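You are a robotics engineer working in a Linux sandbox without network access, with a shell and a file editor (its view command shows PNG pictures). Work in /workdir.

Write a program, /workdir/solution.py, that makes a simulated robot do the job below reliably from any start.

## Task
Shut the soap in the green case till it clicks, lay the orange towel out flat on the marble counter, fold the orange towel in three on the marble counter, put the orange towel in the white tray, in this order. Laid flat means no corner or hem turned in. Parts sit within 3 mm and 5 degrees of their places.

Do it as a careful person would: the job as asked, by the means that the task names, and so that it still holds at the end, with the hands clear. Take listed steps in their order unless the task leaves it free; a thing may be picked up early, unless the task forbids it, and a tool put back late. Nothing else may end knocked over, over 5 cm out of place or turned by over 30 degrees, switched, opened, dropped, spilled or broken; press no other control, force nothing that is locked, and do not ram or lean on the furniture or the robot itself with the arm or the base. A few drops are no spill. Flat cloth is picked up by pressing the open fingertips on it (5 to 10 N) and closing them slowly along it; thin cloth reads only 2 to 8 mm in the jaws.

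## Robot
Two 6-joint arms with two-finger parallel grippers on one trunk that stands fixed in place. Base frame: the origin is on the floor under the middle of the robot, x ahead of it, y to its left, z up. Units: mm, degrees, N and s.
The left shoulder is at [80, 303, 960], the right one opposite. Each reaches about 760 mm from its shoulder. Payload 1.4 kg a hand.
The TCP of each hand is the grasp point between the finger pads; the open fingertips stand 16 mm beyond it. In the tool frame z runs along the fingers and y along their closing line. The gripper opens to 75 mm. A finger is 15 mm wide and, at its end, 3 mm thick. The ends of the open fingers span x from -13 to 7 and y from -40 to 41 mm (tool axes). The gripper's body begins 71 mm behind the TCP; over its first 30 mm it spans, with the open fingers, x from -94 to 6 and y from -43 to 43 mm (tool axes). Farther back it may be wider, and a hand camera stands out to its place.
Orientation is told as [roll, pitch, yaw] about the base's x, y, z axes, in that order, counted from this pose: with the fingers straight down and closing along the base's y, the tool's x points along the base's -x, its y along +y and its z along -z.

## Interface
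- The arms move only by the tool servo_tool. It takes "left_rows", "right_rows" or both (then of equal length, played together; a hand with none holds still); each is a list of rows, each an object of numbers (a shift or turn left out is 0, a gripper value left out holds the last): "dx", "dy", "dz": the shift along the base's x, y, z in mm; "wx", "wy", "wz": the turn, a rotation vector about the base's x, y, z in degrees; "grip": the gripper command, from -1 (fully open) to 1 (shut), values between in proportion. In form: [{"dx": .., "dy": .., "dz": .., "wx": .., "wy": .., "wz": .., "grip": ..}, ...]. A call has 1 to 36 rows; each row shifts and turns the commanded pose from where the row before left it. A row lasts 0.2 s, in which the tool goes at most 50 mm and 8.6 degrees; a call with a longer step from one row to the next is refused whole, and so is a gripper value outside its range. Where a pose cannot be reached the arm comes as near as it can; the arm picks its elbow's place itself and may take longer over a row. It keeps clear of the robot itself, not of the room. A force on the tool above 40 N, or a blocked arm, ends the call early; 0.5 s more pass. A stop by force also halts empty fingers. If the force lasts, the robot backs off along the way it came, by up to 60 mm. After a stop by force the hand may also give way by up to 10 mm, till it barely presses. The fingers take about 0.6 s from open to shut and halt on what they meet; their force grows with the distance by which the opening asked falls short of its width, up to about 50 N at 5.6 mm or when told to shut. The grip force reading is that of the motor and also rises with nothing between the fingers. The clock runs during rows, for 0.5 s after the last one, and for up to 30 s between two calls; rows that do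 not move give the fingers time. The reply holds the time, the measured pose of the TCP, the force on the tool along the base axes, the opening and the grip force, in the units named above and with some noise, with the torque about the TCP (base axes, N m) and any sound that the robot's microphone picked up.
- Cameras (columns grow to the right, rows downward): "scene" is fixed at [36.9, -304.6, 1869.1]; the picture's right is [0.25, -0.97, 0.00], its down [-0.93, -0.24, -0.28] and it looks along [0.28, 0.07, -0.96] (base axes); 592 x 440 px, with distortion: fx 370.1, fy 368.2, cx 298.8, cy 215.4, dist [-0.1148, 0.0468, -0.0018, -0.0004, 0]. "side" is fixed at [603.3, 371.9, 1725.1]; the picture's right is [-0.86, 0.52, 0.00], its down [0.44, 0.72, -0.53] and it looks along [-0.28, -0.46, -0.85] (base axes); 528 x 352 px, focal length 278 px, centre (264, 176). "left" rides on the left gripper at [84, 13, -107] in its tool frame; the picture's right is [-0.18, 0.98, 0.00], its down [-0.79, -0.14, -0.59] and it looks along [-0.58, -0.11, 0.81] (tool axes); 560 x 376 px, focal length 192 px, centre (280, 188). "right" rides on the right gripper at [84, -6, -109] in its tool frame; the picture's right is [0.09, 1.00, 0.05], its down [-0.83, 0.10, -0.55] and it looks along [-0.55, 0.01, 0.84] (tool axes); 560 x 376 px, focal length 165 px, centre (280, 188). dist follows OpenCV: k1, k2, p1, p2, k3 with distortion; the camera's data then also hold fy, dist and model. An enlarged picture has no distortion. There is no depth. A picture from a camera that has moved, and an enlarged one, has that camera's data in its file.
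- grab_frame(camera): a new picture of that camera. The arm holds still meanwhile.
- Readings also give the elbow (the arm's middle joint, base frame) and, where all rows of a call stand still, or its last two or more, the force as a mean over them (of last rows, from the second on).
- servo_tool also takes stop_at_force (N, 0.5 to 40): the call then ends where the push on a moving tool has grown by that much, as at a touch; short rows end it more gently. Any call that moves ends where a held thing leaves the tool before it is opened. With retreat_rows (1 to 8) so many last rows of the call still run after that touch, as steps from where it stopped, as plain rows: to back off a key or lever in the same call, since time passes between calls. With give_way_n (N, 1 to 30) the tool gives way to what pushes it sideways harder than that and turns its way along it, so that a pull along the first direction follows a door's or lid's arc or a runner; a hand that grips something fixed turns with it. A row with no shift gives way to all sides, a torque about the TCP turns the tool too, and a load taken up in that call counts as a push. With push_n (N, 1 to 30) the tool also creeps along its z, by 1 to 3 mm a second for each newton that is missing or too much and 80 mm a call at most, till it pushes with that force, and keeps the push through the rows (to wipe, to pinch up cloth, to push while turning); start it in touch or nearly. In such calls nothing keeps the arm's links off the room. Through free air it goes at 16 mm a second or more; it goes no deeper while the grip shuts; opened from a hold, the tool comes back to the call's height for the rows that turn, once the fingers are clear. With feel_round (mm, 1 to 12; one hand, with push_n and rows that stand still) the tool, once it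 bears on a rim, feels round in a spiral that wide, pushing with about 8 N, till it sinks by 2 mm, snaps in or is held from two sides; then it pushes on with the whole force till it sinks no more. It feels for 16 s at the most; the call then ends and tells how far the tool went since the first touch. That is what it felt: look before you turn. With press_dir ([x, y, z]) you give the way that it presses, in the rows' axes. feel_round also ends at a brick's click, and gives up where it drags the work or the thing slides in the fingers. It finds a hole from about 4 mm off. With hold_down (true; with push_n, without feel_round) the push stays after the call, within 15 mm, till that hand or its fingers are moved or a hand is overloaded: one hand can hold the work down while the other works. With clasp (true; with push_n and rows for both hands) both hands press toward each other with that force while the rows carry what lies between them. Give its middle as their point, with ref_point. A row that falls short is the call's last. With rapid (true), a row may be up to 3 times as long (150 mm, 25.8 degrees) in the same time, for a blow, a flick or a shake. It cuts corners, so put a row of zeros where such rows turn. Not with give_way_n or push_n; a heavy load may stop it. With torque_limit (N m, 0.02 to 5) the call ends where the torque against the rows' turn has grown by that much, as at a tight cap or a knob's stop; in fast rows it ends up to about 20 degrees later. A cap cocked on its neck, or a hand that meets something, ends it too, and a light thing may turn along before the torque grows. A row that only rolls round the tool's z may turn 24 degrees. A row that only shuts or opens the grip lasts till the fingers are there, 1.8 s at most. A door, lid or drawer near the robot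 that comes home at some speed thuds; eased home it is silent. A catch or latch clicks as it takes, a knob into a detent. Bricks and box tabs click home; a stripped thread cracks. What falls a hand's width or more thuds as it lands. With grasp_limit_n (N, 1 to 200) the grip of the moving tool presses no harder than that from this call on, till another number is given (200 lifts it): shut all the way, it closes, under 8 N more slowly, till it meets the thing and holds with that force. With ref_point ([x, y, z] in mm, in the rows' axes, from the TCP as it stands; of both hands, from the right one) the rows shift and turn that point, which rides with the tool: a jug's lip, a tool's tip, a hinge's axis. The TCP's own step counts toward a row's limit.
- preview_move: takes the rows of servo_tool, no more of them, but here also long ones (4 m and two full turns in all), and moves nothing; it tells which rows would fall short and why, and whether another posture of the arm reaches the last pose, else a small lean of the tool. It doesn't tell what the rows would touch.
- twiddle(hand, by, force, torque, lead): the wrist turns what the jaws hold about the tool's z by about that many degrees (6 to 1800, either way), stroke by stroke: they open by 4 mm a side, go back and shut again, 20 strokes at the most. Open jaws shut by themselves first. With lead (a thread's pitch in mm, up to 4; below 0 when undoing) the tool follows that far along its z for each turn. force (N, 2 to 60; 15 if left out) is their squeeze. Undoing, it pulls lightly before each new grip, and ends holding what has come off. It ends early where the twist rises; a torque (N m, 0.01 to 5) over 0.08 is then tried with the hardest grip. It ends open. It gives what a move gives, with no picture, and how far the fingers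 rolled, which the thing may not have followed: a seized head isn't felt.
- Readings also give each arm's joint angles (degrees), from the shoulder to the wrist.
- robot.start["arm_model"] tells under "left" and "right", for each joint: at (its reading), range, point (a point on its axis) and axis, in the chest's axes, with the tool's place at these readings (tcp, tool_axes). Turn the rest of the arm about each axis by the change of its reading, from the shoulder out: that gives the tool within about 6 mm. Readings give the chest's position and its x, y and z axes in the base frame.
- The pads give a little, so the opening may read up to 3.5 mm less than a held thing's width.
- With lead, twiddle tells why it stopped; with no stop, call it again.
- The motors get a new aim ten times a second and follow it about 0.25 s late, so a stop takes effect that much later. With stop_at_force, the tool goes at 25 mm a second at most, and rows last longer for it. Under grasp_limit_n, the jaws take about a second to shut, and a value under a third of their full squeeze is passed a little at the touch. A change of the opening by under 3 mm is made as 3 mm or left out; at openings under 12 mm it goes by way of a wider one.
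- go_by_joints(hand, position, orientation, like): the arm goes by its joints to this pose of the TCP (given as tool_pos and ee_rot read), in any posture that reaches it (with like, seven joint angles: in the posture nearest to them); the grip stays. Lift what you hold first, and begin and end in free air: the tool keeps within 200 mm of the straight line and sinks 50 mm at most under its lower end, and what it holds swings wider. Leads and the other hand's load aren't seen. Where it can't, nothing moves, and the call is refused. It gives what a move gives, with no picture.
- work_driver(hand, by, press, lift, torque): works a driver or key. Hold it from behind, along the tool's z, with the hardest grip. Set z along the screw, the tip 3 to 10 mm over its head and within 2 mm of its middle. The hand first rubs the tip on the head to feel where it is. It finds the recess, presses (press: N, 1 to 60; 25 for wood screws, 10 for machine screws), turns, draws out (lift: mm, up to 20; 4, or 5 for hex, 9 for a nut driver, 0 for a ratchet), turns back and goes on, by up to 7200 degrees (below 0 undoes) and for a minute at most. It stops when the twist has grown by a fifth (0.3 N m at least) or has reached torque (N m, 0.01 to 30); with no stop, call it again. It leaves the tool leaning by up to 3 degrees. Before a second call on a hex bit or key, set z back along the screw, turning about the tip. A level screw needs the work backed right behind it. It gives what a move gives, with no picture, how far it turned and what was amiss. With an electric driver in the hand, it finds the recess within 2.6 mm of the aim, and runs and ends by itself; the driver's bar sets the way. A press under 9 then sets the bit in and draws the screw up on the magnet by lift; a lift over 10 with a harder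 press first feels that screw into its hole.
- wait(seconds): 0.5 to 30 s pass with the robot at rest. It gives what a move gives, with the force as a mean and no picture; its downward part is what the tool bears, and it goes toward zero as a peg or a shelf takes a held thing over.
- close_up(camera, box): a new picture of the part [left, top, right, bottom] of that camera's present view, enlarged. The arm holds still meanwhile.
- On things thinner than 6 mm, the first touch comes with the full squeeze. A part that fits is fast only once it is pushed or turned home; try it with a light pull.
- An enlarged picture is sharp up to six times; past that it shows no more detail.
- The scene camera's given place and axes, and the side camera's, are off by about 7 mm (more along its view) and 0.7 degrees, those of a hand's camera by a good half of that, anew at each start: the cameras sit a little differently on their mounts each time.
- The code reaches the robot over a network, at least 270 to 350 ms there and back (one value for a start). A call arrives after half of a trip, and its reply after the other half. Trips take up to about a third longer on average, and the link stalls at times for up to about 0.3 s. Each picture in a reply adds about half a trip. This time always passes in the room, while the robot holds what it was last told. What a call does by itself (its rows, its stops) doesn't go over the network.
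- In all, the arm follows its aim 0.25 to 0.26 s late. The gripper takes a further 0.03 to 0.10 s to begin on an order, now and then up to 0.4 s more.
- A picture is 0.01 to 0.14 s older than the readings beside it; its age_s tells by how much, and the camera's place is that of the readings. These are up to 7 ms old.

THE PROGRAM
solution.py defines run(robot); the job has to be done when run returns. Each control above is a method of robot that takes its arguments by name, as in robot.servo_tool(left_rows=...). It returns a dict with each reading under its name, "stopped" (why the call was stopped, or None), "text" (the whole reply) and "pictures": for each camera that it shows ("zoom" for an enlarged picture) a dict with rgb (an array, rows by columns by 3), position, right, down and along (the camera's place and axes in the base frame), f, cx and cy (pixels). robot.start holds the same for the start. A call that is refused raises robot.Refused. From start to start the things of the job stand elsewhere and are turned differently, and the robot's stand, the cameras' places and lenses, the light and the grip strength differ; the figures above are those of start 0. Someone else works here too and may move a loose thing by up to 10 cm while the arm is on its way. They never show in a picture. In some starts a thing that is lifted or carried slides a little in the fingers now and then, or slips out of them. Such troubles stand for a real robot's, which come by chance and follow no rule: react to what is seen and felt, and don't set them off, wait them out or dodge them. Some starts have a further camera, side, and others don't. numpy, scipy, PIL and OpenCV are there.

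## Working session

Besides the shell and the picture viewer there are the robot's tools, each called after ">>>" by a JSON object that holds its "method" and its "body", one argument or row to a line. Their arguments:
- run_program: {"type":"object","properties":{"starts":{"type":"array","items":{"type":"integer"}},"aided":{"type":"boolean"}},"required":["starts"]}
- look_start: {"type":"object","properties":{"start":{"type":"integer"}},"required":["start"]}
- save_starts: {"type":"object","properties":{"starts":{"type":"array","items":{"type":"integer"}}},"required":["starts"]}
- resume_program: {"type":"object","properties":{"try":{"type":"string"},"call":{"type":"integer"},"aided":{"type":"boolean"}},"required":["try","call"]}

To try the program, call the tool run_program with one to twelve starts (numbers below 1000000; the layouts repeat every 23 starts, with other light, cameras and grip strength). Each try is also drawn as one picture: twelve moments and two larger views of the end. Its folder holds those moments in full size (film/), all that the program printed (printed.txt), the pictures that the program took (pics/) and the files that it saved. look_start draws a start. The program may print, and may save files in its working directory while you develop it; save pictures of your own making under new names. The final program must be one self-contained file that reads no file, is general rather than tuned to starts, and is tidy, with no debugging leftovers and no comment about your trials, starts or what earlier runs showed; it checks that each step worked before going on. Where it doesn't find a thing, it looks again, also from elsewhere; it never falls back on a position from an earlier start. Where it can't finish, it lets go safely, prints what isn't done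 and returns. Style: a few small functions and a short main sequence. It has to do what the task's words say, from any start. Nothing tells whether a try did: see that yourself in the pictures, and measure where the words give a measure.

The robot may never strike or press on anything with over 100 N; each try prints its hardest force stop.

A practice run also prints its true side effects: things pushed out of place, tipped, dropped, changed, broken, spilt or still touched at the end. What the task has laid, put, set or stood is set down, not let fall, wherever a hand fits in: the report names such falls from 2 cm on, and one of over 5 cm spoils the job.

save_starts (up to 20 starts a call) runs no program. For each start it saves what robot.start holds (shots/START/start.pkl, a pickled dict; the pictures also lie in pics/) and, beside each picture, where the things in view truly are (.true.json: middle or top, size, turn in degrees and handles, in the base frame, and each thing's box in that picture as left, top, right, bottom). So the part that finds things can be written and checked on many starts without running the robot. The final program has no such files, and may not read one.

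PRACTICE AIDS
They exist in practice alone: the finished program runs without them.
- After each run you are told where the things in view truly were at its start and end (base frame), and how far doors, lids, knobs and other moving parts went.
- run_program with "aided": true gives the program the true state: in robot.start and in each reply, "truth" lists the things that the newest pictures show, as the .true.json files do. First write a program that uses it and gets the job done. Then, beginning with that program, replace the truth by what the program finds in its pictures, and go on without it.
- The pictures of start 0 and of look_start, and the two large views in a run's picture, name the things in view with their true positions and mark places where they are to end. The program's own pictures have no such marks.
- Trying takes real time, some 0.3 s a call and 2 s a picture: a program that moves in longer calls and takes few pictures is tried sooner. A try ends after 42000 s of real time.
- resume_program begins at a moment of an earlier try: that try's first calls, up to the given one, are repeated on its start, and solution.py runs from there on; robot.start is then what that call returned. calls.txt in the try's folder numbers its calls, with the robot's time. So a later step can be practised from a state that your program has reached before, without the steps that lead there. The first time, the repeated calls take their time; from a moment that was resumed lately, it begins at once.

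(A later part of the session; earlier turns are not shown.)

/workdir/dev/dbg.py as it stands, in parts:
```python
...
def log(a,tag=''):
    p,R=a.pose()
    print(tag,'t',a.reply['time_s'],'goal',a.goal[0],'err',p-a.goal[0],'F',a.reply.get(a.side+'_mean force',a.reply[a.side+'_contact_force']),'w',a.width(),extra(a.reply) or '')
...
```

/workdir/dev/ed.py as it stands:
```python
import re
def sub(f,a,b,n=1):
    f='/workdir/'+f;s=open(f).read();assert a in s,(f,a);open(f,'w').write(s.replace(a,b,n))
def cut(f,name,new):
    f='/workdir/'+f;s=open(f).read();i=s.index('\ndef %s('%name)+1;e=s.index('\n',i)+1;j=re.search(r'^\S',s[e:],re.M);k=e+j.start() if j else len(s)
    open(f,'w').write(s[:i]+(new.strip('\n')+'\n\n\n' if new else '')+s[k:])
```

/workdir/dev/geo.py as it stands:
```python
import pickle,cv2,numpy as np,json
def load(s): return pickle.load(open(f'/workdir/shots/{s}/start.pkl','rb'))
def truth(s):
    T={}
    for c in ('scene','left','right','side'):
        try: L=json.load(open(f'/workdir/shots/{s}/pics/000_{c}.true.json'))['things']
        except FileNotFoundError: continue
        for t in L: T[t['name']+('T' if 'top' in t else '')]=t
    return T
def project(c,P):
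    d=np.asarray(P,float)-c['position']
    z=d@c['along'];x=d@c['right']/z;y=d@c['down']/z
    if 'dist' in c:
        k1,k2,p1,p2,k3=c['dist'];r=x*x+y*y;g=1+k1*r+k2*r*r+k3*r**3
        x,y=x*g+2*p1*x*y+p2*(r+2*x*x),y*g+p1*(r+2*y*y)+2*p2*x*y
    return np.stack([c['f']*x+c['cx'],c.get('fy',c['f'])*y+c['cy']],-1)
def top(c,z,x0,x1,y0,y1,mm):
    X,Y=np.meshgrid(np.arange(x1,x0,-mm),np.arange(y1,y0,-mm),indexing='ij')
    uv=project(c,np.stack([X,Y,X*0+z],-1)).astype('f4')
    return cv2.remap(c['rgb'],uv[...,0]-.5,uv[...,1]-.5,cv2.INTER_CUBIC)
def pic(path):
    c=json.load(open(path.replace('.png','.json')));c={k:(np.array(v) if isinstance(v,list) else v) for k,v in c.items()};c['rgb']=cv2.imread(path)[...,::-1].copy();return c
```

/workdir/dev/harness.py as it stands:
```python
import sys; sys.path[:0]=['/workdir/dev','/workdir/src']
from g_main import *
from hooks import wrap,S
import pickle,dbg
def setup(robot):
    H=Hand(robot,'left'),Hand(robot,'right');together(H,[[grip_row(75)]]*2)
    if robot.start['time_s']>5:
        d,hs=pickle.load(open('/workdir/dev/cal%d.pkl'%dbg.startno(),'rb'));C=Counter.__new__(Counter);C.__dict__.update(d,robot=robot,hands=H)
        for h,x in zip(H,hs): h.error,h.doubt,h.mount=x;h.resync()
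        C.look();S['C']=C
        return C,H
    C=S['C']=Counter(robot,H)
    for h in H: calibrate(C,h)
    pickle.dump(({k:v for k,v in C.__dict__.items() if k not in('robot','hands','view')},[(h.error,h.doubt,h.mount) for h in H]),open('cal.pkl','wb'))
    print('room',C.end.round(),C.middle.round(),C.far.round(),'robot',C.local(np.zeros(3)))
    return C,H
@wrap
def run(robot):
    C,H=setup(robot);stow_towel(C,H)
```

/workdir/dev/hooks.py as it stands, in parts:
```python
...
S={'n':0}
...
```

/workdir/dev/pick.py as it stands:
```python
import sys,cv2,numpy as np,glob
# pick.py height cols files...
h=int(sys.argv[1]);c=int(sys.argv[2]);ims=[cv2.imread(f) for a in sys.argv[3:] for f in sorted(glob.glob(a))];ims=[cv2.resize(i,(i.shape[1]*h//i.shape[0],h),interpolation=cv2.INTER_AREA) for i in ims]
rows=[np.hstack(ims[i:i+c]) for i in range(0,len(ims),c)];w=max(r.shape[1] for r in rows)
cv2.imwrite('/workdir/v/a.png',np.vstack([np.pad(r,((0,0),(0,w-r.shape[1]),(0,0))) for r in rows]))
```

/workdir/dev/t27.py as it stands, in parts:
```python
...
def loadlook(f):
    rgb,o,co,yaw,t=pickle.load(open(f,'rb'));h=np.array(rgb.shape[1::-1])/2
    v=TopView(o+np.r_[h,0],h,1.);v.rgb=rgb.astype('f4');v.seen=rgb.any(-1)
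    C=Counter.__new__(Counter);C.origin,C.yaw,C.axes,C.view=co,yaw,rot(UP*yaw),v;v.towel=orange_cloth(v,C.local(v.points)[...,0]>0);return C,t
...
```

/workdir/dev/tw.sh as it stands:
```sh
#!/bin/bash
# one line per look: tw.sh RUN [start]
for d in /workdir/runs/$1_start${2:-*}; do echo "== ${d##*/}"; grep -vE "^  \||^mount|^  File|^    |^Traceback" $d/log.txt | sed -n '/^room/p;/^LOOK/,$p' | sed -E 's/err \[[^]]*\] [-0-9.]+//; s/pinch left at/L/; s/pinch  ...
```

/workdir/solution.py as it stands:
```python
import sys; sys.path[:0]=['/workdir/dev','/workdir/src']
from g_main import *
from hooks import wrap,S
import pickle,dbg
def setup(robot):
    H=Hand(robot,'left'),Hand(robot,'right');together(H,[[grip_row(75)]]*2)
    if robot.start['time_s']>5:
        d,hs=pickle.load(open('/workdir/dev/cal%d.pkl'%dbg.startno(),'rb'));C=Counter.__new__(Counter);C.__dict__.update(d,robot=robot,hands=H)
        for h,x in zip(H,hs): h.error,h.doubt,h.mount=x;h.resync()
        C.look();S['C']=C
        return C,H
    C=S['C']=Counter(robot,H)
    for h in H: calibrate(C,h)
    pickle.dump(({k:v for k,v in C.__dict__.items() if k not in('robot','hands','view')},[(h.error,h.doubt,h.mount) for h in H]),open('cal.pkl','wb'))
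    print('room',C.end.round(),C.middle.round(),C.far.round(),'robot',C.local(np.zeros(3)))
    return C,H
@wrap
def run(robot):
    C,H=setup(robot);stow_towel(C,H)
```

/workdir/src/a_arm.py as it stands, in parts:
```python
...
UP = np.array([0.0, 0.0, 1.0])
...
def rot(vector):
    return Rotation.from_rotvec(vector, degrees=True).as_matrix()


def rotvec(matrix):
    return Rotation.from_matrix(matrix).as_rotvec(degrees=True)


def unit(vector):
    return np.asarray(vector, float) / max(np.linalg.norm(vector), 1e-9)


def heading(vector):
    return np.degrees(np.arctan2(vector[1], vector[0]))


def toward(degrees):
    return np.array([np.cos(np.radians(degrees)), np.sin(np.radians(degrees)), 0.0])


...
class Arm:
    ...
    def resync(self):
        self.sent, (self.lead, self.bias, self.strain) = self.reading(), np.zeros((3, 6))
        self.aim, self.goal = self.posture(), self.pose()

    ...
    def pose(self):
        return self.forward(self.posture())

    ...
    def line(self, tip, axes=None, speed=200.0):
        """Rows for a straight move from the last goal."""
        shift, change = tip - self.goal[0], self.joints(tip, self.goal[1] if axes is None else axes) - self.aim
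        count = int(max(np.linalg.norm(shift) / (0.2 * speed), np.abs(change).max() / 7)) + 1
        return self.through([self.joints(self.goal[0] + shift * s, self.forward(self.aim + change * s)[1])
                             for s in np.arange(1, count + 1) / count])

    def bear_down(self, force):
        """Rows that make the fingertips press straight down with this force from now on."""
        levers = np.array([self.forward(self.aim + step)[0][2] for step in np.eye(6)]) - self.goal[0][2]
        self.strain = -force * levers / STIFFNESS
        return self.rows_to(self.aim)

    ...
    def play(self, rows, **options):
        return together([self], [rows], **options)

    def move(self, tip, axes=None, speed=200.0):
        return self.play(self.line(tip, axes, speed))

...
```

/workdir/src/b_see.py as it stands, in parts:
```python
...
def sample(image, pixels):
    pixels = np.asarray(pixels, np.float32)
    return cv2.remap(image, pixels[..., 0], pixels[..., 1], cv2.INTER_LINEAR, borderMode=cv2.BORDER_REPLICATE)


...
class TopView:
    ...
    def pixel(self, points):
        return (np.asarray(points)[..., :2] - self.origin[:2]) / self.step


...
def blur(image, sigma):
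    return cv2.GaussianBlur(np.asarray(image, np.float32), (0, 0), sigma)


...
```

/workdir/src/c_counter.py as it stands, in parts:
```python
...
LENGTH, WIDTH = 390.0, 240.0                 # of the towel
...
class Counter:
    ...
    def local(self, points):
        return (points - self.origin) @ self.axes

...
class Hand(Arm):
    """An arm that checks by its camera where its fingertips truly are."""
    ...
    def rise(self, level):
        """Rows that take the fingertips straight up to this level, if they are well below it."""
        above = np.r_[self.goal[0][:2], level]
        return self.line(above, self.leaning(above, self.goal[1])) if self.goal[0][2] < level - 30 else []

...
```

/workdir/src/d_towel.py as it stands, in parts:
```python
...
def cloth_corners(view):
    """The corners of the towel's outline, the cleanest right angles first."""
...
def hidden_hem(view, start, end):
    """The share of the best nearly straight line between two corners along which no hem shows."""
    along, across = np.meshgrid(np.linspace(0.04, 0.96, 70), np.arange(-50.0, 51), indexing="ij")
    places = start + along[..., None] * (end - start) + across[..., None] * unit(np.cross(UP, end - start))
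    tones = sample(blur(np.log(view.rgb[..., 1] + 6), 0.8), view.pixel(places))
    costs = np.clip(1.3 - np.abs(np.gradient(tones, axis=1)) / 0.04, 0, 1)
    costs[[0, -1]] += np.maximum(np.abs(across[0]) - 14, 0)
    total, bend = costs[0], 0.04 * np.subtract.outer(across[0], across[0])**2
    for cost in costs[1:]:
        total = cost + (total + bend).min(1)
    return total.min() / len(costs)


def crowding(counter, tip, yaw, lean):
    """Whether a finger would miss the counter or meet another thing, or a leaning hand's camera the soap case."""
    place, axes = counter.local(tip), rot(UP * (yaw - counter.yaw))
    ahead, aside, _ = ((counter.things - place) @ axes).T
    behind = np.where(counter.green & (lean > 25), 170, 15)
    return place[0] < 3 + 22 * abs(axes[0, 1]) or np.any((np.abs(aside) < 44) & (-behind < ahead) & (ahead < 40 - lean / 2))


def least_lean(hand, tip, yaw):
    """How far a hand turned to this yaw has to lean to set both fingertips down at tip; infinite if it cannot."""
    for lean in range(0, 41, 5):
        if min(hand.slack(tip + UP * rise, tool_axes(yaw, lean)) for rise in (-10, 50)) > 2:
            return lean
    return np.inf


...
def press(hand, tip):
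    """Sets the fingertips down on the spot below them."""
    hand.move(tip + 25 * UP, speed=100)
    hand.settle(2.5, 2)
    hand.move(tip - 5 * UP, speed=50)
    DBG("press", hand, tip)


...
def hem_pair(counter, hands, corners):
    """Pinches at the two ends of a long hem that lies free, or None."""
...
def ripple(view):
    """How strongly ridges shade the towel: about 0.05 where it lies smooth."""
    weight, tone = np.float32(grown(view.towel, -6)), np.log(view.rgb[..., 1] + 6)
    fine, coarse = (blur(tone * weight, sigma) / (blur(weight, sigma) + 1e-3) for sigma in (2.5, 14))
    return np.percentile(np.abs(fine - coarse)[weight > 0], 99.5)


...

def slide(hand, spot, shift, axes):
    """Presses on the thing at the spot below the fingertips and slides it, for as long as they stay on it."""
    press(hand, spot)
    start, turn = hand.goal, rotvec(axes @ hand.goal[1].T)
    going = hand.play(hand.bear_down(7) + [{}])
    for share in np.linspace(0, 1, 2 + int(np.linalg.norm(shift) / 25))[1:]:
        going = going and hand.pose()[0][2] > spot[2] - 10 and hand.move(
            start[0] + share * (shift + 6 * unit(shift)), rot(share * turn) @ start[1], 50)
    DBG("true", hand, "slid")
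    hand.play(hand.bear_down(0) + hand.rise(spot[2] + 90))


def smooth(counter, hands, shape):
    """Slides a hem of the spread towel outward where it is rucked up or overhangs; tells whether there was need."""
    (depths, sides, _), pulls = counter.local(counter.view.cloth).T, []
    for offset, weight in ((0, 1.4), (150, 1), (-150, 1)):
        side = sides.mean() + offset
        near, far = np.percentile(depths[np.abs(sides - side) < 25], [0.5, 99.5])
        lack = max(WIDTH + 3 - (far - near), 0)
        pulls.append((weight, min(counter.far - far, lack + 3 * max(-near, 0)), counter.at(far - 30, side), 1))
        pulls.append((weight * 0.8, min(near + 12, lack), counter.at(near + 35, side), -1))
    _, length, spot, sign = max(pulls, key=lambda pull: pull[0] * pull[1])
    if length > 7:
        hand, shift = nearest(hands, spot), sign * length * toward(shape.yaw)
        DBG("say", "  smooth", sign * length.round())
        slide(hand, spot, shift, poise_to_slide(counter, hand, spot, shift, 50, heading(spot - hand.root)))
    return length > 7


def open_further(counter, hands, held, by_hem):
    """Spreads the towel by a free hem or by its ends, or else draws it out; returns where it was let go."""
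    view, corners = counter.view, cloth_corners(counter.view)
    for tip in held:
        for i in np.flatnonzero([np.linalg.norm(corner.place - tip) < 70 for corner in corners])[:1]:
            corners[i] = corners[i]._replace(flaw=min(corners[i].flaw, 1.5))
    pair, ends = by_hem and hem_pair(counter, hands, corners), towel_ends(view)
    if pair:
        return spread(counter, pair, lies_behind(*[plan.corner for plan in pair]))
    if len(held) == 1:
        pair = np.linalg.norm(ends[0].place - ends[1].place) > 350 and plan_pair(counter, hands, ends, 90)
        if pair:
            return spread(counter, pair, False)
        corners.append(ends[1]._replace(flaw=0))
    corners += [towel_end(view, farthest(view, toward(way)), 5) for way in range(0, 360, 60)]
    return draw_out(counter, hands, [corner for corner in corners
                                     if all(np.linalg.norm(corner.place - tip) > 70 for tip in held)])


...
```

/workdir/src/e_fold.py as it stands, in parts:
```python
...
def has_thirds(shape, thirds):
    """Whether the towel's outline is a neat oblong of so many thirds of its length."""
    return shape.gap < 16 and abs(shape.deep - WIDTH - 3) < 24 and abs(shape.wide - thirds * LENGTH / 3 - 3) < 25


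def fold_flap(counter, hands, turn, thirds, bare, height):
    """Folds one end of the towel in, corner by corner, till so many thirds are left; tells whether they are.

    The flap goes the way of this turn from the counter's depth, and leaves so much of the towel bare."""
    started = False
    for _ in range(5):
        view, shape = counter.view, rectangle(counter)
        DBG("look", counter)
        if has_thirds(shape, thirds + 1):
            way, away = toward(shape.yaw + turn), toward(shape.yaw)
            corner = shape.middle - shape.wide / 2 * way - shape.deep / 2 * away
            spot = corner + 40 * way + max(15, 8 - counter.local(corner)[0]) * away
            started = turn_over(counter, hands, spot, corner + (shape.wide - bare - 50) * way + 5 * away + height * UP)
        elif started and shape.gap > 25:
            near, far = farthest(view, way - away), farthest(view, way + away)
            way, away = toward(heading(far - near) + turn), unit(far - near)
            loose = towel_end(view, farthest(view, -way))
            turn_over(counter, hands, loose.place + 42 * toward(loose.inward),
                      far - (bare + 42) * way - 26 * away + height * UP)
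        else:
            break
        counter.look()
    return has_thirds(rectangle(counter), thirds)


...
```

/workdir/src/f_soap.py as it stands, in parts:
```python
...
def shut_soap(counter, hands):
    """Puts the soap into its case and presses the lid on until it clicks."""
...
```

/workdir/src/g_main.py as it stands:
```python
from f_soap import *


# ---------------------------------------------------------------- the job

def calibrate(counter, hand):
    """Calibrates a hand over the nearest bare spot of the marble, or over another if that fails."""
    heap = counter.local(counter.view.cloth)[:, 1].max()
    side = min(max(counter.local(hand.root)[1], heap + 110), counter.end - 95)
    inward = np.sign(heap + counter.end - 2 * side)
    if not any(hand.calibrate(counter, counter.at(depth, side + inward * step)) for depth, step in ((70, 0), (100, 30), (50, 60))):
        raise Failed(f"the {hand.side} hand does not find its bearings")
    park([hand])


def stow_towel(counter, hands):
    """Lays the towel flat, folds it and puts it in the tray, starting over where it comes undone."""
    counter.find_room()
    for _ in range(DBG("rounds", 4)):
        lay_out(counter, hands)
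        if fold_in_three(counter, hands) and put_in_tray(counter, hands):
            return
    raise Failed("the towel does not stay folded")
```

```bash
cd /workdir && dev/tw.sh 052; ls runs/052_start5 | head -50; tail -30 runs/052_start5/calls.txt; cat dev/dbg.py dev/looks.py
```

```text
== 052_start27
room -15 -245 253 robot [-374.7 52.4 -765 ] 
d1 46s 0.32 209x145 g21 r0.77 0.31 R [95 -559] y31 l20 c3 27 w 6.3 
d2 91s 0.39 121x310 g32 r0.25 0.38 R [148 -352] y104 l0 c1 33 w 6.3 
d3 140s 0.44 126x338 g29 r0.55 0.43 L [100 -81] y-82 l30 c1 38 w 6.6 R [103 -416] y-104 l0 c0 30 w 7.3 
d4 208s 0.84 201x389 g4 r0.13 0.81 smooth -39 ns R [69 -267] y4 l5 c2 192 slid [27.8 3.6 8.8] 
d5 231s 0.84 205x387 g7 r0.13 0.81 smooth 37 R [184 -272] y4 l20 c0 178 slid [-3.5 -3.1 12.9] 
d6 253s 0.84 204x385 g3 r0.13 0.81 smooth -34 ns R [76 -269] y3 l5 c2 181 slid [24.1 3.7 8.7] 
d7 274s 0.86 206x391 g5 r0.13 0.83 smooth -32 ns R [57 -277] y2 l5 c2 188 slid [24.5 4.5 8.8] 
d8 293s 0.85 206x390 g5 r0.13 0.82 pair [396 25] pair [377 1] L [168 -103] y-19 l40 c1 35 w 8 ns R [224 -433] y-22 l30 c0 18 w 7.3 
d9 360s 0.85 204x391 g7 r0.13 0.82 smooth 36 R [186 -245] y6 l20 c0 181 slid [-3.2 -1.7 12.8] 
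d10 383s 0.86 206x388 g4 r0.13 0.82 smooth -40 ns R [81 -245] y7 l5 c2 188 slid [25.6 2.9 7.8] 
d11 405s 0.86 208x389 g5 r0.13 0.84 smooth -36 ns R [59 -248] y6 l5 c2 194 slid [27.8 3.3 7.7] 
d12 425s 0.86 208x387 g6 r0.13 0.83 smooth 39 R [178 -250] y6 l20 c0 176 slid [-3.8 -1.9 11.1] 
d13 449s 0.85 207x384 g3 r0.13 0.82 pair [370 24] pair [388 1] ns R [79 -422] y54 l0 c3 27 w 5.2 
d14 497s 0.69 233x311 g83 r0.15 0.68 L [107 -82] y-81 l35 c3 39 w 4.5 R [126 -474] y-69 l10 c1 29 w 0 a_arm.Failed: the towel does not lie flat 

== 052_start5
room 51 -179 232 robot [-317.1 -19.2 -765 ] 
d1 41s 0.34 218x151 g32 r0.39 0.33 R [88 -483] y41 l0 c3 21 w 5.9 
d2 88s 0.40 132x292 g36 r0.43 0.39 R [169 -289] y111 l0 c2 92 w 8.1 
d3 132s 0.40 101x403 g16 r0.16 0.39 pair [396 51] pair [362 14] L [103 -7] y-40 l0 c1 65 w 8.1 R [113 -332] y25 l0 c0 28 w 4.4 
d4 188s 0.45 114x390 g17 r0.41 0.4 R [73 -9] y92 l0 c1 30 w 4.4 
d5 238s 0.48 134x334 g14 r0.89 0.47 pair [398 22] L [106 -11] y49 l0 c2 33 w 7.4 R [100 -346] y-77 l0 c0 20 w 4.1 
d6 299s 0.64 169x390 g37 r0.09 0.61 pair [381 65] pair [383 3] L [201 -18] y-75 l20 c2 53 w 4.4 R [62 -325] y16 l0 c3 33 w 5.2 
d7 362s 0.93 231x378 g24 r0.39 0.84 smooth 40 R [162 -43] y32 l15 c1 64 slid [-12.4 6.2 8.7] 
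d8 384s 0.95 229x387 g13 r0.32 0.88 smooth 13 R [189 -188] y14 l5 c0 180 slid [-14.6 0.2 9.3] 
d9 403s 0.95 230x385 g13 r0.31 0.88 smooth -25 ns R [48 -38] y41 l5 c2 85 slid [21.7 3.6 10.8] 
d10 427s 1.01 242x398 g4 r0.36 0.91 smooth 18 R [184 -177] y15 l5 c0 187 slid [-16.2 1.8 8.8] 
d11 446s 0.99 242x391 g4 r0.15 0.91 ns R [11 3] y-8 l0 c2 36 w 4.1 
d12 475s 0.78 235x311 g21 r0.38 0.71 a_arm.Failed: the towel does not stay folded 

cal.pkl
calls.txt
d01.png
d02.png
d03.png
d04.png
d05.png
d06.png
d07.png
d08.png
d09.png
d10.png
d11.png
d12.png
film
film.png
log.txt
look01.pkl
look02.pkl
look03.pkl
look04.pkl
look05.pkl
look06.pkl
look07.pkl
look08.pkl
look09.pkl
look10.pkl
look11.pkl
look12.pkl
pics
printed.txt
sight.txt
solution.py
211 427.9 s close_up
212 428.4 s close_up
213 428.9 s grab_frame
214 434.0 s servo_tool
215 434.3 s grab_frame
216 435.8 s servo_tool
217 437.4 s servo_tool
218 438.6 s servo_tool
219 440.0 s servo_tool
220 441.6 s servo_tool
221 446.3 s servo_tool
222 446.6 s grab_frame
223 447.1 s close_up
224 447.6 s close_up
225 448.1 s grab_frame
226 454.0 s servo_tool
227 454.3 s grab_frame
228 455.7 s servo_tool
229 456.9 s servo_tool
230 458.1 s servo_tool
231 459.5 s servo_tool
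232 461.7 s servo_tool
233 466.6 s servo_tool
234 468.7 s servo_tool
235 471.1 s servo_tool
236 475.1 s servo_tool
237 475.4 s grab_frame
238 475.9 s close_up
239 476.4 s close_up
240 477.0 s grab_frame
import numpy as np,cv2,pickle,time
from geo import project
np.set_printoptions(suppress=True,linewidth=200,precision=1)
def things(r):
    T={}
    for t in r.get('truth',[]): T[t['name']+('T' if 'top' in t else '')]=t
    return T
def zoom(robot,P,mm,cam='scene',cams=None):
    c=(cams or robot.start['pictures'])[cam];u,v=project(c,P);h=mm*c['f']/np.linalg.norm(c['position']-P)
    H,W=c['rgb'].shape[:2]
    return robot.close_up(camera=cam,box=[float(max(0,u-h)),float(max(0,v-h)),float(min(W,u+h)),float(min(H,v+h))])
def extra(r): return {k:v for k,v in r.items() if not k.startswith(('left','right','chest','stopped')) and k not in('text','truth','pictures','time_s','arm_model') and v}
def log(a,tag=''):
    p,R=a.pose()
    print(tag,'t',a.reply['time_s'],'goal',a.goal[0],'err',p-a.goal[0],'F',a.reply.get(a.side+'_mean force',a.reply[a.side+'_contact_force']),'w',a.width(),extra(a.reply) or '')
def tw(r):
    t=things(r).get('orange towel')
    if t: print('   towel',np.array(t['own_corners']).astype(int).tolist(),t['lies_open'],t['top_z'])
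    return t
import os
def startno(): return int(os.getcwd().split('start')[-1].split('_')[0])
class CF:
    def __init__(s,T):
        s.o=np.array(T['marble counterT']['top']);s.yaw=T['marble counterT']['yaw']+90;a=np.radians(s.yaw);s.R=np.array([[np.cos(a),-np.sin(a),0],[np.sin(a),np.cos(a),0],[0,0,1]])
    def __call__(s,x,y,z=0): return s.o+s.R@[x,y,z]
    def inv(s,p): return (np.array(p)-s.o)@s.R
_n=[0]
def draw(view,tag,corners=(),poly=None):
    im=view.rgb.astype('u1').copy()
    if getattr(view,'towel',None) is not None:
        cs,_=cv2.findContours(view.towel.astype('u1'),cv2.RETR_EXTERNAL,cv2.CHAIN_APPROX_NONE)
    if poly is not None: cv2.polylines(im,[view.pixel(poly).round().astype('i4')],True,(0,120,0),1)
    im=np.ascontiguousarray(im.transpose(1,0,2)[::-1,::-1]);H,W=im.shape[:2]
    for c in corners:
        x,y=view.pixel(c[1]);p=(int(W-1-y),int(H-1-x));cv2.circle(im,p,4,(0,0,255),1);cv2.putText(im,'%.1f'%c[0],(p[0]+5,p[1]-5),0,.5,(0,0,255),1)
    cv2.putText(im,f'{startno()} {tag}',(5,20),0,.7,(0,0,0),2)
    _n[0]+=1;cv2.imwrite(f'd{_n[0]:02d}.png',im[...,::-1])
def snap(robot,tag,P=None,mm=330):
    cam='side' if 'side' in robot.start['pictures'] else 'scene'
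    r=zoom(robot,P,mm,cam);im=r['pictures']['zoom']['rgb'].copy();cv2.putText(im,f'{startno()} {tag}',(5,20),0,.7,(0,0,0),2)
    _n[0]+=1;cv2.imwrite(f'd{_n[0]:02d}.png',im[...,::-1]);return r
def hsnap(h,tag,m=60):
    im=h.picture(np.array([[0,-30.,0],[0,30,0]]),m)['rgb'].copy();cv2.putText(im,f'{startno()} {tag}',(5,40),0,.7,(0,0,0),2)
    _n[0]+=1;cv2.imwrite(f'd{_n[0]:02d}.png',im[...,::-1])
import sys,glob,cv2,numpy as np,re
# looks.py RUN width : one row per start of the 'look' drawings
rows=[];w=int(sys.argv[2])
for d in sorted(glob.glob(f'/workdir/runs/{sys.argv[1]}_start*'),key=lambda s:int(s.split('start')[1])):
    if len(sys.argv)>3 and d.split('start')[1] not in sys.argv[3].split(','): continue
    ims=[cv2.imread(f'{d}/d{int(n):02d}.png')[40:400,20:580] for n in re.findall(r'LOOK d(\d+)',open(d+'/log.txt').read())]
    ims=[cv2.resize(i,(w,w*360//560),interpolation=cv2.INTER_AREA) for i in ims]
    if ims: cv2.putText(ims[0],d.split('start')[1],(3,18),0,.6,(255,0,0),2);rows.append(ims)
n=min(max(map(len,rows)),2000//w);out=[]
for r in rows:
    r=r+[r[0]*0]*(-len(r)%n);out+=[np.hstack(r[i:i+n]) for i in range(0,len(r),n)]
cv2.imwrite('/workdir/v/a.png',np.vstack(out))
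```

```bash
cd /workdir && python dev/pick.py 400 3 runs/052_start5/d11.png runs/052_start5/d12.png runs/052_start27/d08.png; ls v | head
```

```text
a.png
b.png
sheet0.png
sheet1.png
sheet2.png
sheet3.png
```

View /workdir/v/a.png

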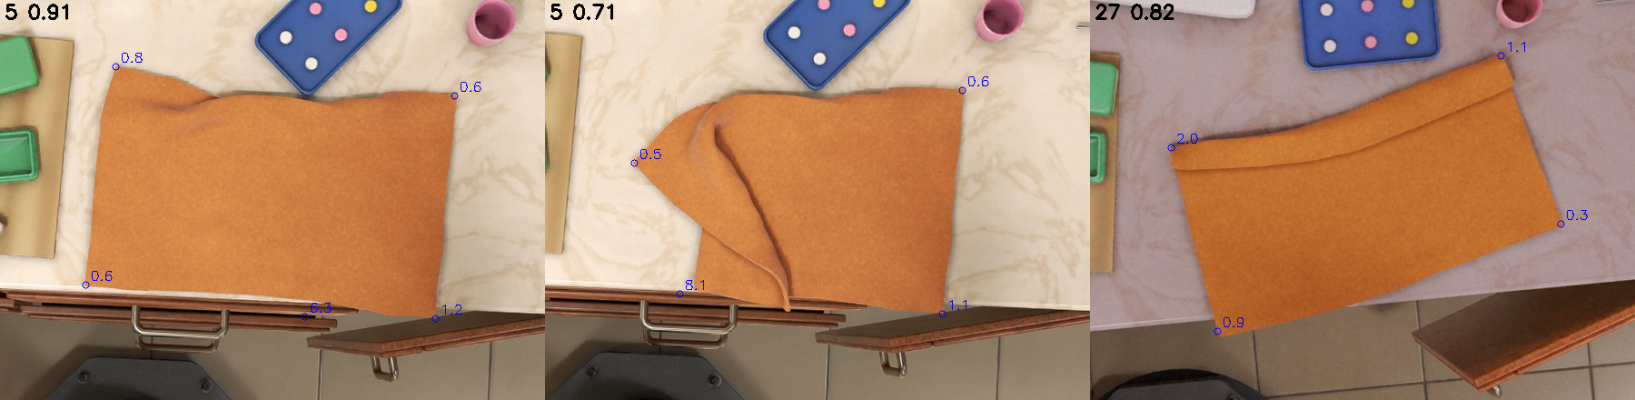

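```bash
cd /workdir && cat dev/t27.py | head -30; cat > dev/t40.py <<'E'
import glob,pickle,numpy as np,sys
sys.path[:0]=['/workdir/dev','/workdir/src']
np.set_printoptions(suppress=True,linewidth=200,precision=1)
from a_arm import rot,UP
first=True
for f in sorted(glob.glob('/workdir/runs/0*/look*.pkl')):
    try: rgb,o,co,cy,t=pickle.load(open(f,'rb'))
    except Exception as e: continue
    if t and t['lies_open']>=0.86:
        if first: print(t);first=False
        print(f[14:],t['lies_open'],t['top_z'],((np.array(t['own_corners'])-co)@rot(UP*cy)).astype(int).tolist())
E
python dev/t40.py
```

```text
import sys,glob,pickle; sys.path[:0]=['/workdir/dev','/workdir/src']
from f_soap import *
def loadlook(f):
    rgb,o,co,yaw,t=pickle.load(open(f,'rb'));h=np.array(rgb.shape[1::-1])/2
    v=TopView(o+np.r_[h,0],h,1.);v.rgb=rgb.astype('f4');v.seen=rgb.any(-1)
    C=Counter.__new__(Counter);C.origin,C.yaw,C.axes,C.view=co,yaw,rot(UP*yaw),v;v.towel=orange_cloth(v,C.local(v.points)[...,0]>0);return C,t
if __name__=='__main__':
  for f in sorted(glob.glob('/workdir/runs/0[123]*/look*.pkl')):
    try: t=pickle.load(open(f,'rb'))[4]
    except Exception: continue
    if not t or t['lies_open']<.8: continue
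    C,t=loadlook(f);v=C.view;s=rectangle(C);w=np.float32(grown(v.towel,-6));tone=np.log(v.rgb[...,1]+6)
    a,b=(blur(tone*w,g)/(blur(w,g)+1e-3) for g in (2.5,14))
    print(f[14:],t['lies_open'],int(t['top_z']-np.median(np.array(t['own_corners'])[:,2])),np.round(s[2:]),'%.3f'%(s.deep*s.wide/93600),'%.3f'%np.percentile(np.abs(a-b)[w>0],99.5))
{'name': 'orange towel', 'centre': [382.0, -58.0, 761.0], 'corners': [[485.0, 145.0, 761.0], [245.0, 125.0, 755.0], [271.0, -256.0, 748.0], [505.0, -249.0, 761.0]], 'top_z': 772.0, 'own_corners': [[245.0, 125.0, 755.0], [271.0, -256.0, 748.0], [505.0, -249.0, 761.0], [485.0, 145.0, 761.0]], 'lies_open': 0.96}
026_start13/look04.pkl 0.96 772.0 [[-31, 142, -9], [-28, -239, -16], [205, -246, -3], [209, 148, -3]]
028_start12/look03.pkl 0.89 784.0 [[250, 90, -6], [247, -304, 1], [9, -288, 1], [15, 72, 7]]
028_start12/look04.pkl 0.93 797.0 [[245, 96, -4], [260, -278, 3], [26, -301, -6], [22, 70, 32]]
028_start12/look05.pkl 0.98 798.0 [[242, 90, -5], [252, -292, -5], [14, -300, -6], [13, 74, 33]]
028_start13/look07.pkl 0.93 779.0 [[216, 127, 5], [212, -254, 1], [-20, -258, -3], [-9, 132, -3]]
029_start13/look03.pkl 0.9 784.0 [[179, 129, -3], [207, -262, 1], [-27, -259, -8], [-35, 105, -46]]
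029_start13/look04.pkl 0.97 775.0 [[196, 129, -3], [222, -261, 1], [-20, -264, -1], [-37, 109, -27]]
029_start2/look04.pkl 0.9 793.0 [[221, 143, 2], [248, -252, 3], [8, -241, 7], [-9, 107, -2]]
029_start2/look05.pkl 0.96 774.0 [[249, 126, 3], [271, -248, 6], [36, -271, 7], [14, 120, 3]]
029_start5/look05.pkl 0.96 791.0 [[210, -364, 4], [171, 14, 4], [-15, 26, 0], [-17, -357, -23]]
031_start2/look01.pkl 0.96 774.0 [[249, 126, 3], [271, -248, 6], [36, -271, 7], [14, 120, 3]]
032_start2/look01.pkl 0.96 774.0 [[249, 126, 3], [271, -248, 6], [36, -271, 7], [14, 120, 3]]
052_start5/look08.pkl 0.88 796.0 [[223, -364, 4], [211, 15, 5], [22, 43, 4], [-16, -349, 0]]
052_start5/look09.pkl 0.88 796.0 [[225, -362, 5], [213, 15, 5], [22, 42, 4], [-15, -347, 1]]
052_start5/look10.pkl 0.91 792.0 [[227, -358, 5], [242, 19, 5], [-1, 40, 4], [-15, -347, 1]]
052_start5/look11.pkl 0.91 792.0 [[233, -357, 5], [247, 16, 5], [5, 37, 4], [-9, -346, 3]]
```

```bash
cd /workdir && ls runs | tr '\n' ' '; for r in 030 031 032 033; do for d in runs/${r}_*; do echo $d $(ls $d/d*.png | wc -l); done; done; cat runs/032_start2/solution.py | head -80; cat runs/032_start2/log.txt | cut -c1-200 | head -40
```

```text
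003_start1 004_start1 005_start2 005_start5 005_start8 006_start22 006_start6 007_start1 008_start1 009_start1 010_start1 011_start1 012_start1 012_start12 012_start2 012_start8 013_start11 013_start20 013_start5 013_start9 014_start1 014_start2 014_start5 014_start8 015_start1 015_start11 015_start5 015_start9 016_start1 016_start2 016_start5 016_start8 017_start1 017_start12 017_start13 017_start14 017_start2 017_start5 017_start6 017_start9 018_start12 018_start13 018_start14 018_start2 019_start1 019_start12 019_start13 019_start14 019_start2 019_start5 020_start5 021_start5 022_start5 023_start1 023_start12 023_start13 023_start14 023_start2 023_start5 024_start12 024_start2 025_start12 025_start13 025_start2 026_start12 026_start13 026_start2 026_start5 027_start12 027_start2 027_start5 028_start12 028_start13 028_start5 029_start13 029_start2 029_start5 030_start13 031_start2 032_start2 033_start2 034_start2 035_start2 036_start5 037_start5 038_start11 038_start20 038_start5 039_start15 039_start22 039_start26 041_start22 041_start26 041_start27 042_start11 042_start22 042_start26 042_start5 043_start11 043_start19 043_start26 043_start6 044_start13 045_start11 045_start15 045_start26 045_start6 046_start15 046_start2 046_start40 046_start6 047_start15 047_start26 047_start27 047_start40 048_start15 048_start27 048_start40 048_start45 049_start15 050_start15 051_start27 051_start5 052_start27 052_start5 runs/030_start13 0
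runs/031_start2 17
runs/032_start2 13
runs/033_start2 7
import sys; sys.path[:0]=['/workdir/dev','/workdir/src']
from e_fold import *
from hooks import wrap
def setup(robot):
    H=L,R=Hand(robot,'left'),Hand(robot,'right');together(H,[[grip_row(75)]]*2);park(H)
    C=Counter(robot);C.look()
    ys=C.span[1]-45
    if robot.start['time_s']>5:
        import pickle,dbg
        C.span,C.middle,C.far,C.things,C.origin,C.yaw,C.axes,hs=pickle.load(open('/workdir/dev/cal%d.pkl'%dbg.startno(),'rb'))
        for h,x in zip(H,hs): h.error,h.doubt,h.mount=x;h.resync()
        C.look()
        return C,H
    for h,y in((L,ys-50),(R,ys-240)):
        p=C.at(70,y,70);h.play(h.travel(p,h.leaning(p,tool_axes(C.yaw-20)),60));print(h.find_fingertips(),h.mount);h.sight(C.view)
        park([h])
    import pickle,dbg
    pickle.dump((C.span,C.middle,C.far,C.things,C.origin,C.yaw,C.axes,[(h.error,h.doubt,h.mount) for h in H]),open('cal.pkl','wb'))
    return C,H
@wrap
def run(robot):
    C,H=setup(robot);DBG('look',C,[]);fold(C,H)
LOOK d1 94822 0.96 774.0 [[249, 126, 3], [271, -248, 6], [36, -271, 7], [14, 120, 3]]
  no sight 16
  pinch right at [15. 99.] yaw 2 lean 0 err [ 0.6  1.1 10.9] 8.1 c3 22 w 5.7
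   tip [18 91 11] [245 136   2] [ 264 -253    5] [  21 -255    7] [17 92  0]
   tip [15 34 44] [217 136  20] [ 264 -253    5] [  22 -255    7] [15 34 33]
   tip [14 -6 70] [173 122   2] [ 264 -252    5] [  22 -255    7] [15 -4 60]
   tip [ 13 -46  65] [144  99   2] [ 264 -252    5] [  22 -255    7] [ 14 -42  56]
   tip [ 11 -87  35] [125  77   2] [ 264 -252    5] [  22 -255    7] [ 12 -82  28]

   tip [  9 -87  35] [125  77   2] [ 264 -252    5] [  22 -255    7] [  13 -122   42]
LOOK d4 70891 0.72 800.0 [[125, 77, 2], [264, -252, 5], [22, -255, 7], [12, -129, 25]]
  sight right 89 [ 4.1 -4.3 -3.9] [-0.4  0.2 -0. ]
  pinch right at [123.  55.] yaw 40 lean 5 err [-0.4  0.2  6.9] 7.2 c0 23 w 3.4
   tip [133  43   7] [142  53   3] [ 264 -252    5] [  22 -255    7] [   9 -121   32]
   tip [162   5  43] [174  15  39] [ 264 -252    5] [  22 -255    7] [   4 -112   36]
   tip [183 -26  63] [196 -15  61] [ 264 -252    5] [  22 -255    7] [  11 -136    9]
   tip [208 -56  64] [220 -46  64] [ 264 -252    5] [  22 -255    7] [  19 -137    8]
   tip [232 -87  34] [243 -78  36] [ 264 -254    5] [  22 -255    7] [  31 -140    8]

   tip [232 -87  34] [251 -95  44] [ 264 -254    5] [  22 -255    7] [  30 -140    8]
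LOOK d7 63515 0.64 788.0 [[254, -136, 13], [255, -263, 5], [16, -257, 7], [29, -140, 8]]
  rect [ 130.1 -134.7    0. ] [  0.5 246.2 257.    8.5]
  sight right 61 [ 0.7 -0.5  1.6] [ 0.5 -0.9  0.3]
  pinch right at [  19. -241.] yaw 4 lean 0 err [-1.   0.7  5.3] 11.7 c2 17 w 6.5
   tip [  18 -224    6] [ 255 -136   13] [ 251 -269    5] [  16 -227    5] [  28 -143    8]
   tip [  19 -175   51] [ 255 -136   13] [ 219 -279    7] [  17 -175   50] [  26 -139    8]
   tip [  19 -130   77] [ 254 -136   14] [ 170 -265    6] [  16 -129   75] [  26 -139    9]
   tip [ 18 -88  72] [ 253 -137   14] [ 141 -244    6] [ 14 -87  69] [  25 -134   18]
   tip [ 15 -51  43] [ 253 -137   14] [ 121 -223    5] [ 10 -50  37] [  23 -112   20]

   tip [ 14 -51  41] [ 253 -137   13] [ 133 -238    5] [  8 -38  28] [  25 -129   20]
LOOK d10 43668 0.45 803.0 [[253, -137, 13], [133, -238, 5], [8, -38, 28], [25, -129, 20]]
  sight right 131 [0.2 4.2 1.2] [0.1 0.1 0. ]
  pinch right at [ 124. -216.] yaw -31 lean 0 err [ 2.7 -1.   6.5] 8.0 c1 25 w 5.7
   tip [ 135 -197    8] [ 253 -136   13] [ 149 -205    9] [  7 -39  28] [  24 -131   18]
   tip [ 162 -162   50] [ 258 -134   13] [ 177 -166   51] [  6 -43  29] [  25 -133   17]
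   tip [ 185 -126   79] [ 259 -134   13] [ 199 -130   80] [ 12 -34  23] [  24 -132   18]
   tip [203 -92  73] [ 259 -133   13] [214 -96  75] [ 13 -33  23] [  24 -131   19]
   tip [226 -58  46] [ 266 -125   13] [235 -63  49] [ 16 -36  23] [  30 -133   20]
ls: cannot access 'runs/030_start13/d*.png': No such file or directory
```

```bash
cd /workdir && python dev/pick.py 260 5 runs/032_start2/d{01,04,07,10,13}.png $(grep -o 'LOOK d[0-9]*' runs/031_start2/log.txt | sed -E 's/LOOK d//' | xargs printf 'runs/031_start2/d%02d.png '); grep -h LOOK runs/031_start2/log.txt; tail -3 runs/032_start2/log.txt
```

```text
LOOK d1 94826 0.96 774.0 [[249, 126, 3], [271, -248, 6], [36, -271, 7], [14, 120, 3]]
LOOK d5 70057 0.72 802.0 [[146, 73, 2], [265, -252, 5], [22, -257, 7], [31, -133, 26]]
LOOK d9 61224 0.62 793.0 [[224, -156, 16], [247, -271, 5], [6, -261, 7], [32, -137, 8]]
LOOK d13 41702 0.43 799.0 [[188, -145, 17], [48, -170, 5], [58, 66, 28], [12, -30, 12]]
LOOK d17 33209 0.35 808.0 [[155, -154, 11], [206, -59, 29], [54, 76, 18], [-9, -15, 10]]
   tip [228 -58  46] [ 266 -125   16] [252 -48  36] [ 16 -36  23] [  30 -135   19]
LOOK d13 37240 0.38 795.0 [[260, -117, 10], [241, -39, 30], [7, -41, 23], [23, -139, 19]]
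  rect [126.9 -78.4   0. ] [  3.3 252.9 145.3   8.1]
```

View /workdir/v/a.png

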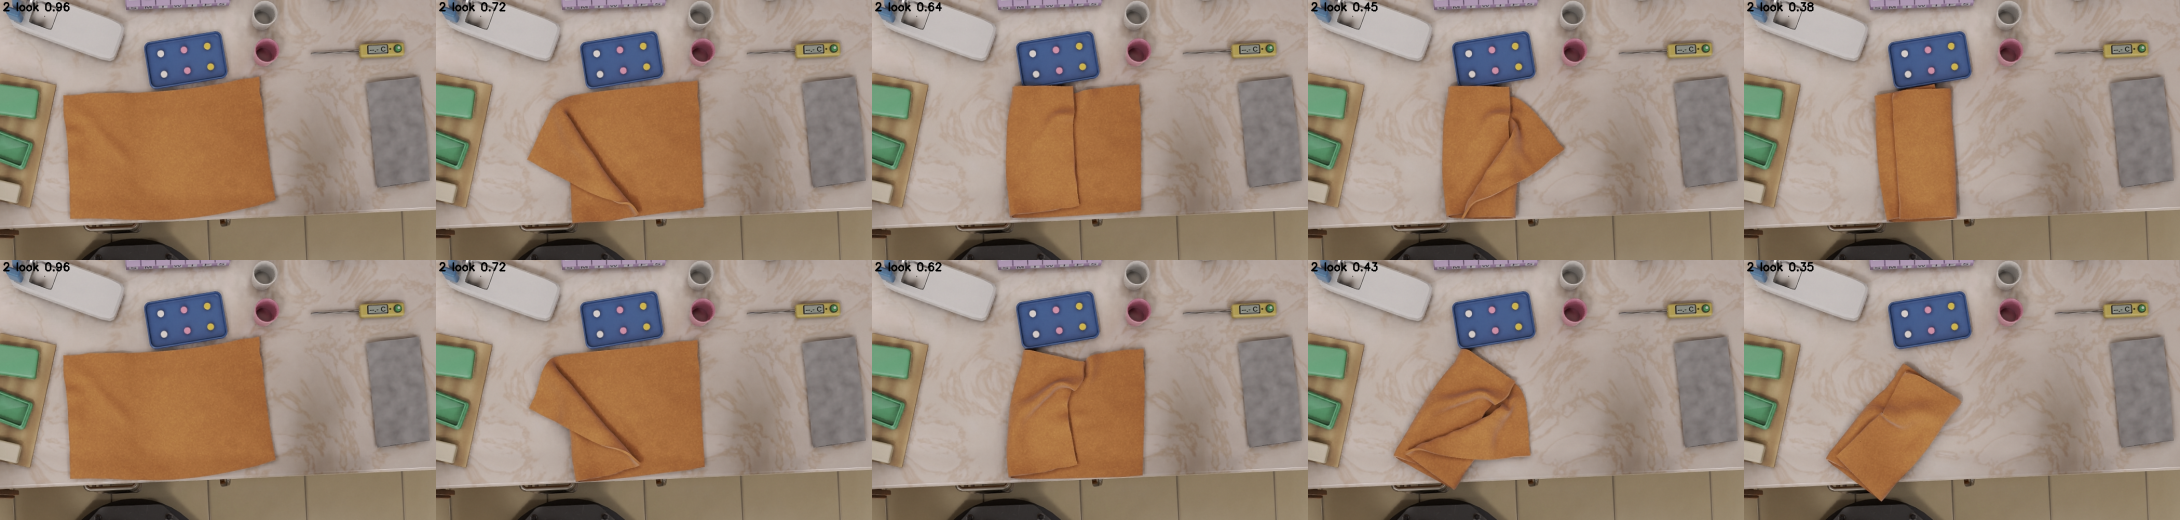

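```bash
cd /workdir/dev && cp ../runs/052_start5/cal.pkl cal5.pkl && cp ../runs/052_start27/cal.pkl cal27.pkl && cat > e1.py <<'E'
from ed import *
sub('src/d_towel.py',"tones = sample(blur(np.log(view.rgb[..., 1] + 6), 0.8), view.pixel(places))\n    costs = np.clip(1.3 - np.abs(np.gradient(tones, axis=1)) / 0.04, 0, 1)",
 "tones = sample(blur(np.log(view.rgb[..., 1] + 6) - view.towel, 0.8), view.pixel(places))\n    costs = np.clip(1.3 - np.abs(np.gradient(tones, axis=1)) / 0.04, 0, 1)")
sub('src/d_towel.py',"corners[i]._replace(flaw=min(corners[i].flaw, 1.5))","corners[i]._replace(flaw=np.clip(corners[i].flaw, 1.1, 1.5))")
sub('src/d_towel.py',"lack = max(WIDTH + 3 - (far - near), 0)","lack = max(min(WIDTH + 6 - (far - near), 120 * (ripple(counter.view) - 0.08)), 0)")
cut('src/d_towel.py','slide','''
def slide(hand, spot, shift, axes):
    """Presses on the thing at the spot below the fingertips and slides it, for as long as they stay on it."""
    press(hand, spot)
    (start, first), turn, length = hand.goal, rotvec(axes @ hand.goal[1].T), max(np.linalg.norm(shift), 5)
    goal, sent, left = hand.pose()[0] + shift, 0, length
    going = hand.play(hand.bear_down(7) + [{}])
    while going and left > 4 and sent < length + 25 and hand.pose()[0][2] > spot[2] - 10:
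        sent += min(left + 3, 25)
        going = hand.move(start + sent * unit(shift), rot(min(sent / length, 1) * turn) @ first, 50)
        left = (goal - hand.pose()[0]) @ unit(shift)
    DBG("true", hand, "slid")
    hand.play(hand.bear_down(0) + hand.line(np.r_[hand.pose()[0][:2], start[2]]) + hand.rise(spot[2] + 90))
''')
sub('src/e_fold.py',"elif started and shape.gap > 25:","elif started and not has_thirds(shape, thirds):")
E
python e1.py; cat > t41.py <<'E'
import sys,glob,pickle; sys.path[:0]=['/workdir/dev','/workdir/src']
from t27 import *
import dbg
class R: pass
def load(run,n):
    d,hs=pickle.load(open(f'/workdir/runs/{run}/cal.pkl' if glob.glob(f'/workdir/runs/{run}/cal.pkl') else '/workdir/dev/cal%s.pkl'%run.split('start')[1],'rb'))
    C,t=loadlook(f'/workdir/runs/{run}/look{n:02d}.pkl');C.__dict__.update(d);v=C.view;v.cloth=v.points[v.towel]
    r=R();r.start=pickle.load(open('/workdir/shots/5/start.pkl','rb'));H=Hand(r,'left'),Hand(r,'right')
    for h,x in zip(H,hs): h.error,h.doubt,h.mount=x;h.resync()
    return C,H,t
if __name__=='__main__':
  for n in (4,8,13):
    C,H,t=load('052_start27',n);cs=cloth_corners(C.view)
    print(n,[(round(c.flaw,1),C.local(c.place)[:2].round()) for c in cs]);p=hem_pair(C,H,cs)
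    print(p and [(round(q.flaw,1),C.local(q.tip).round(),round(q.yaw),q.lean,round(q.turn)) for q in p])
    if not p:
      c=min(cs,key=lambda c:C.local(c.place)@[1,-1,0]);tip=c.place+33*toward(c.inward);h=H[0];print(C.local(tip),C.local(h.root),C.yaw)
      for yaw in heading(tip-h.root)+np.arange(-110,111,10):
        l=least_lean(h,tip,yaw);print(round(yaw),l,l<99 and crowding(C,tip,yaw,l),end='; ')
E
python t41.py
```

```text
4 [(np.float64(0.3), array([  79., -478.])), (np.float64(0.5), array([ 18., -88.])), (np.float64(1.2), array([ 262., -447.])), (np.float64(1.9), array([215., -61.])), (np.float64(4.5), array([ 233., -455.])), (np.float64(5.2), array([194., -60.]))]
  pair [394.   1.]
[(np.float64(0.9), array([  44., -109.,    0.]), -38, 25, -5), (np.float64(0.1), array([  97., -450.,    0.]), -108, 0, -12)]
8 [(np.float64(0.3), array([  62., -496.])), (np.float64(0.9), array([ -17., -108.])), (np.float64(1.1), array([ 253., -449.])), (np.float64(2.0), array([189., -78.]))]
  pair [396.   1.]
[(np.float64(1.4), array([   8., -130.,    0.]), -3, 30, -4), (np.float64(0.1), array([  79., -468.,    0.]), -101, 0, -15)]
13 [(np.float64(0.4), array([  57., -448.])), (np.float64(0.5), array([ 16., -80.])), (np.float64(1.1), array([ 255., -439.])), (np.float64(1.6), array([230., -52.]))]
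  pair [370.   0.]
[(np.float64(0.8), array([  42., -100.,    0.]), -28, 20, -7), (np.float64(0.1), array([  79., -422.,    0.]), -116, 0, -5)]
```

```bash
cd /workdir/dev && cat > e1.py <<'E'
from ed import *
sub('src/d_towel.py',"hand.play(hand.bear_down(0) + hand.line(np.r_[hand.pose()[0][:2], start[2]]) + hand.rise","hand.play(hand.line(np.r_[hand.pose()[0][:2], start[2]]) + hand.bear_down(0) + hand.rise")
sub('dev/harness.py',"C,H=setup(robot);stow_towel(C,H)","C,H=setup(robot)\n    try: shut_soap(C,H);S['say']='click %ds'%max(h.reply['time_s'] for h in H)\n    except Failed as e: S['say']=str(e)\n    stow_towel(C,H);S['say']+=' done %ds'%max(h.reply['time_s'] for h in H)")
E
python e1.py; cp harness.py ../solution.py; cat dg.sh; cat hooks.py | grep -n "'tries'"
```

```text
#!/bin/bash
# digest: dg.sh RUN [starts]   (env: X = extra grep -v pattern, N = max lines per start)
for d in /workdir/runs/$1_start${2:-*}; do echo "== ${d##*/}"; grep -vE "^  sight|^$|^True|^  File|^    |^Traceback${X:+|$X}" $d/log.txt | awk '/^  \|/{printf "%s:%s ",$2,$3;next}{print}' | uniq | sed -E 's/ +/ /g; s/\.0\b//g; s/\[ /[/g; s/\. / /g; s/,//g' | cut -c1-${W:-170} | head -${N:-32}; done
69:    if what=='tries': return S.get('tries',14)
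```

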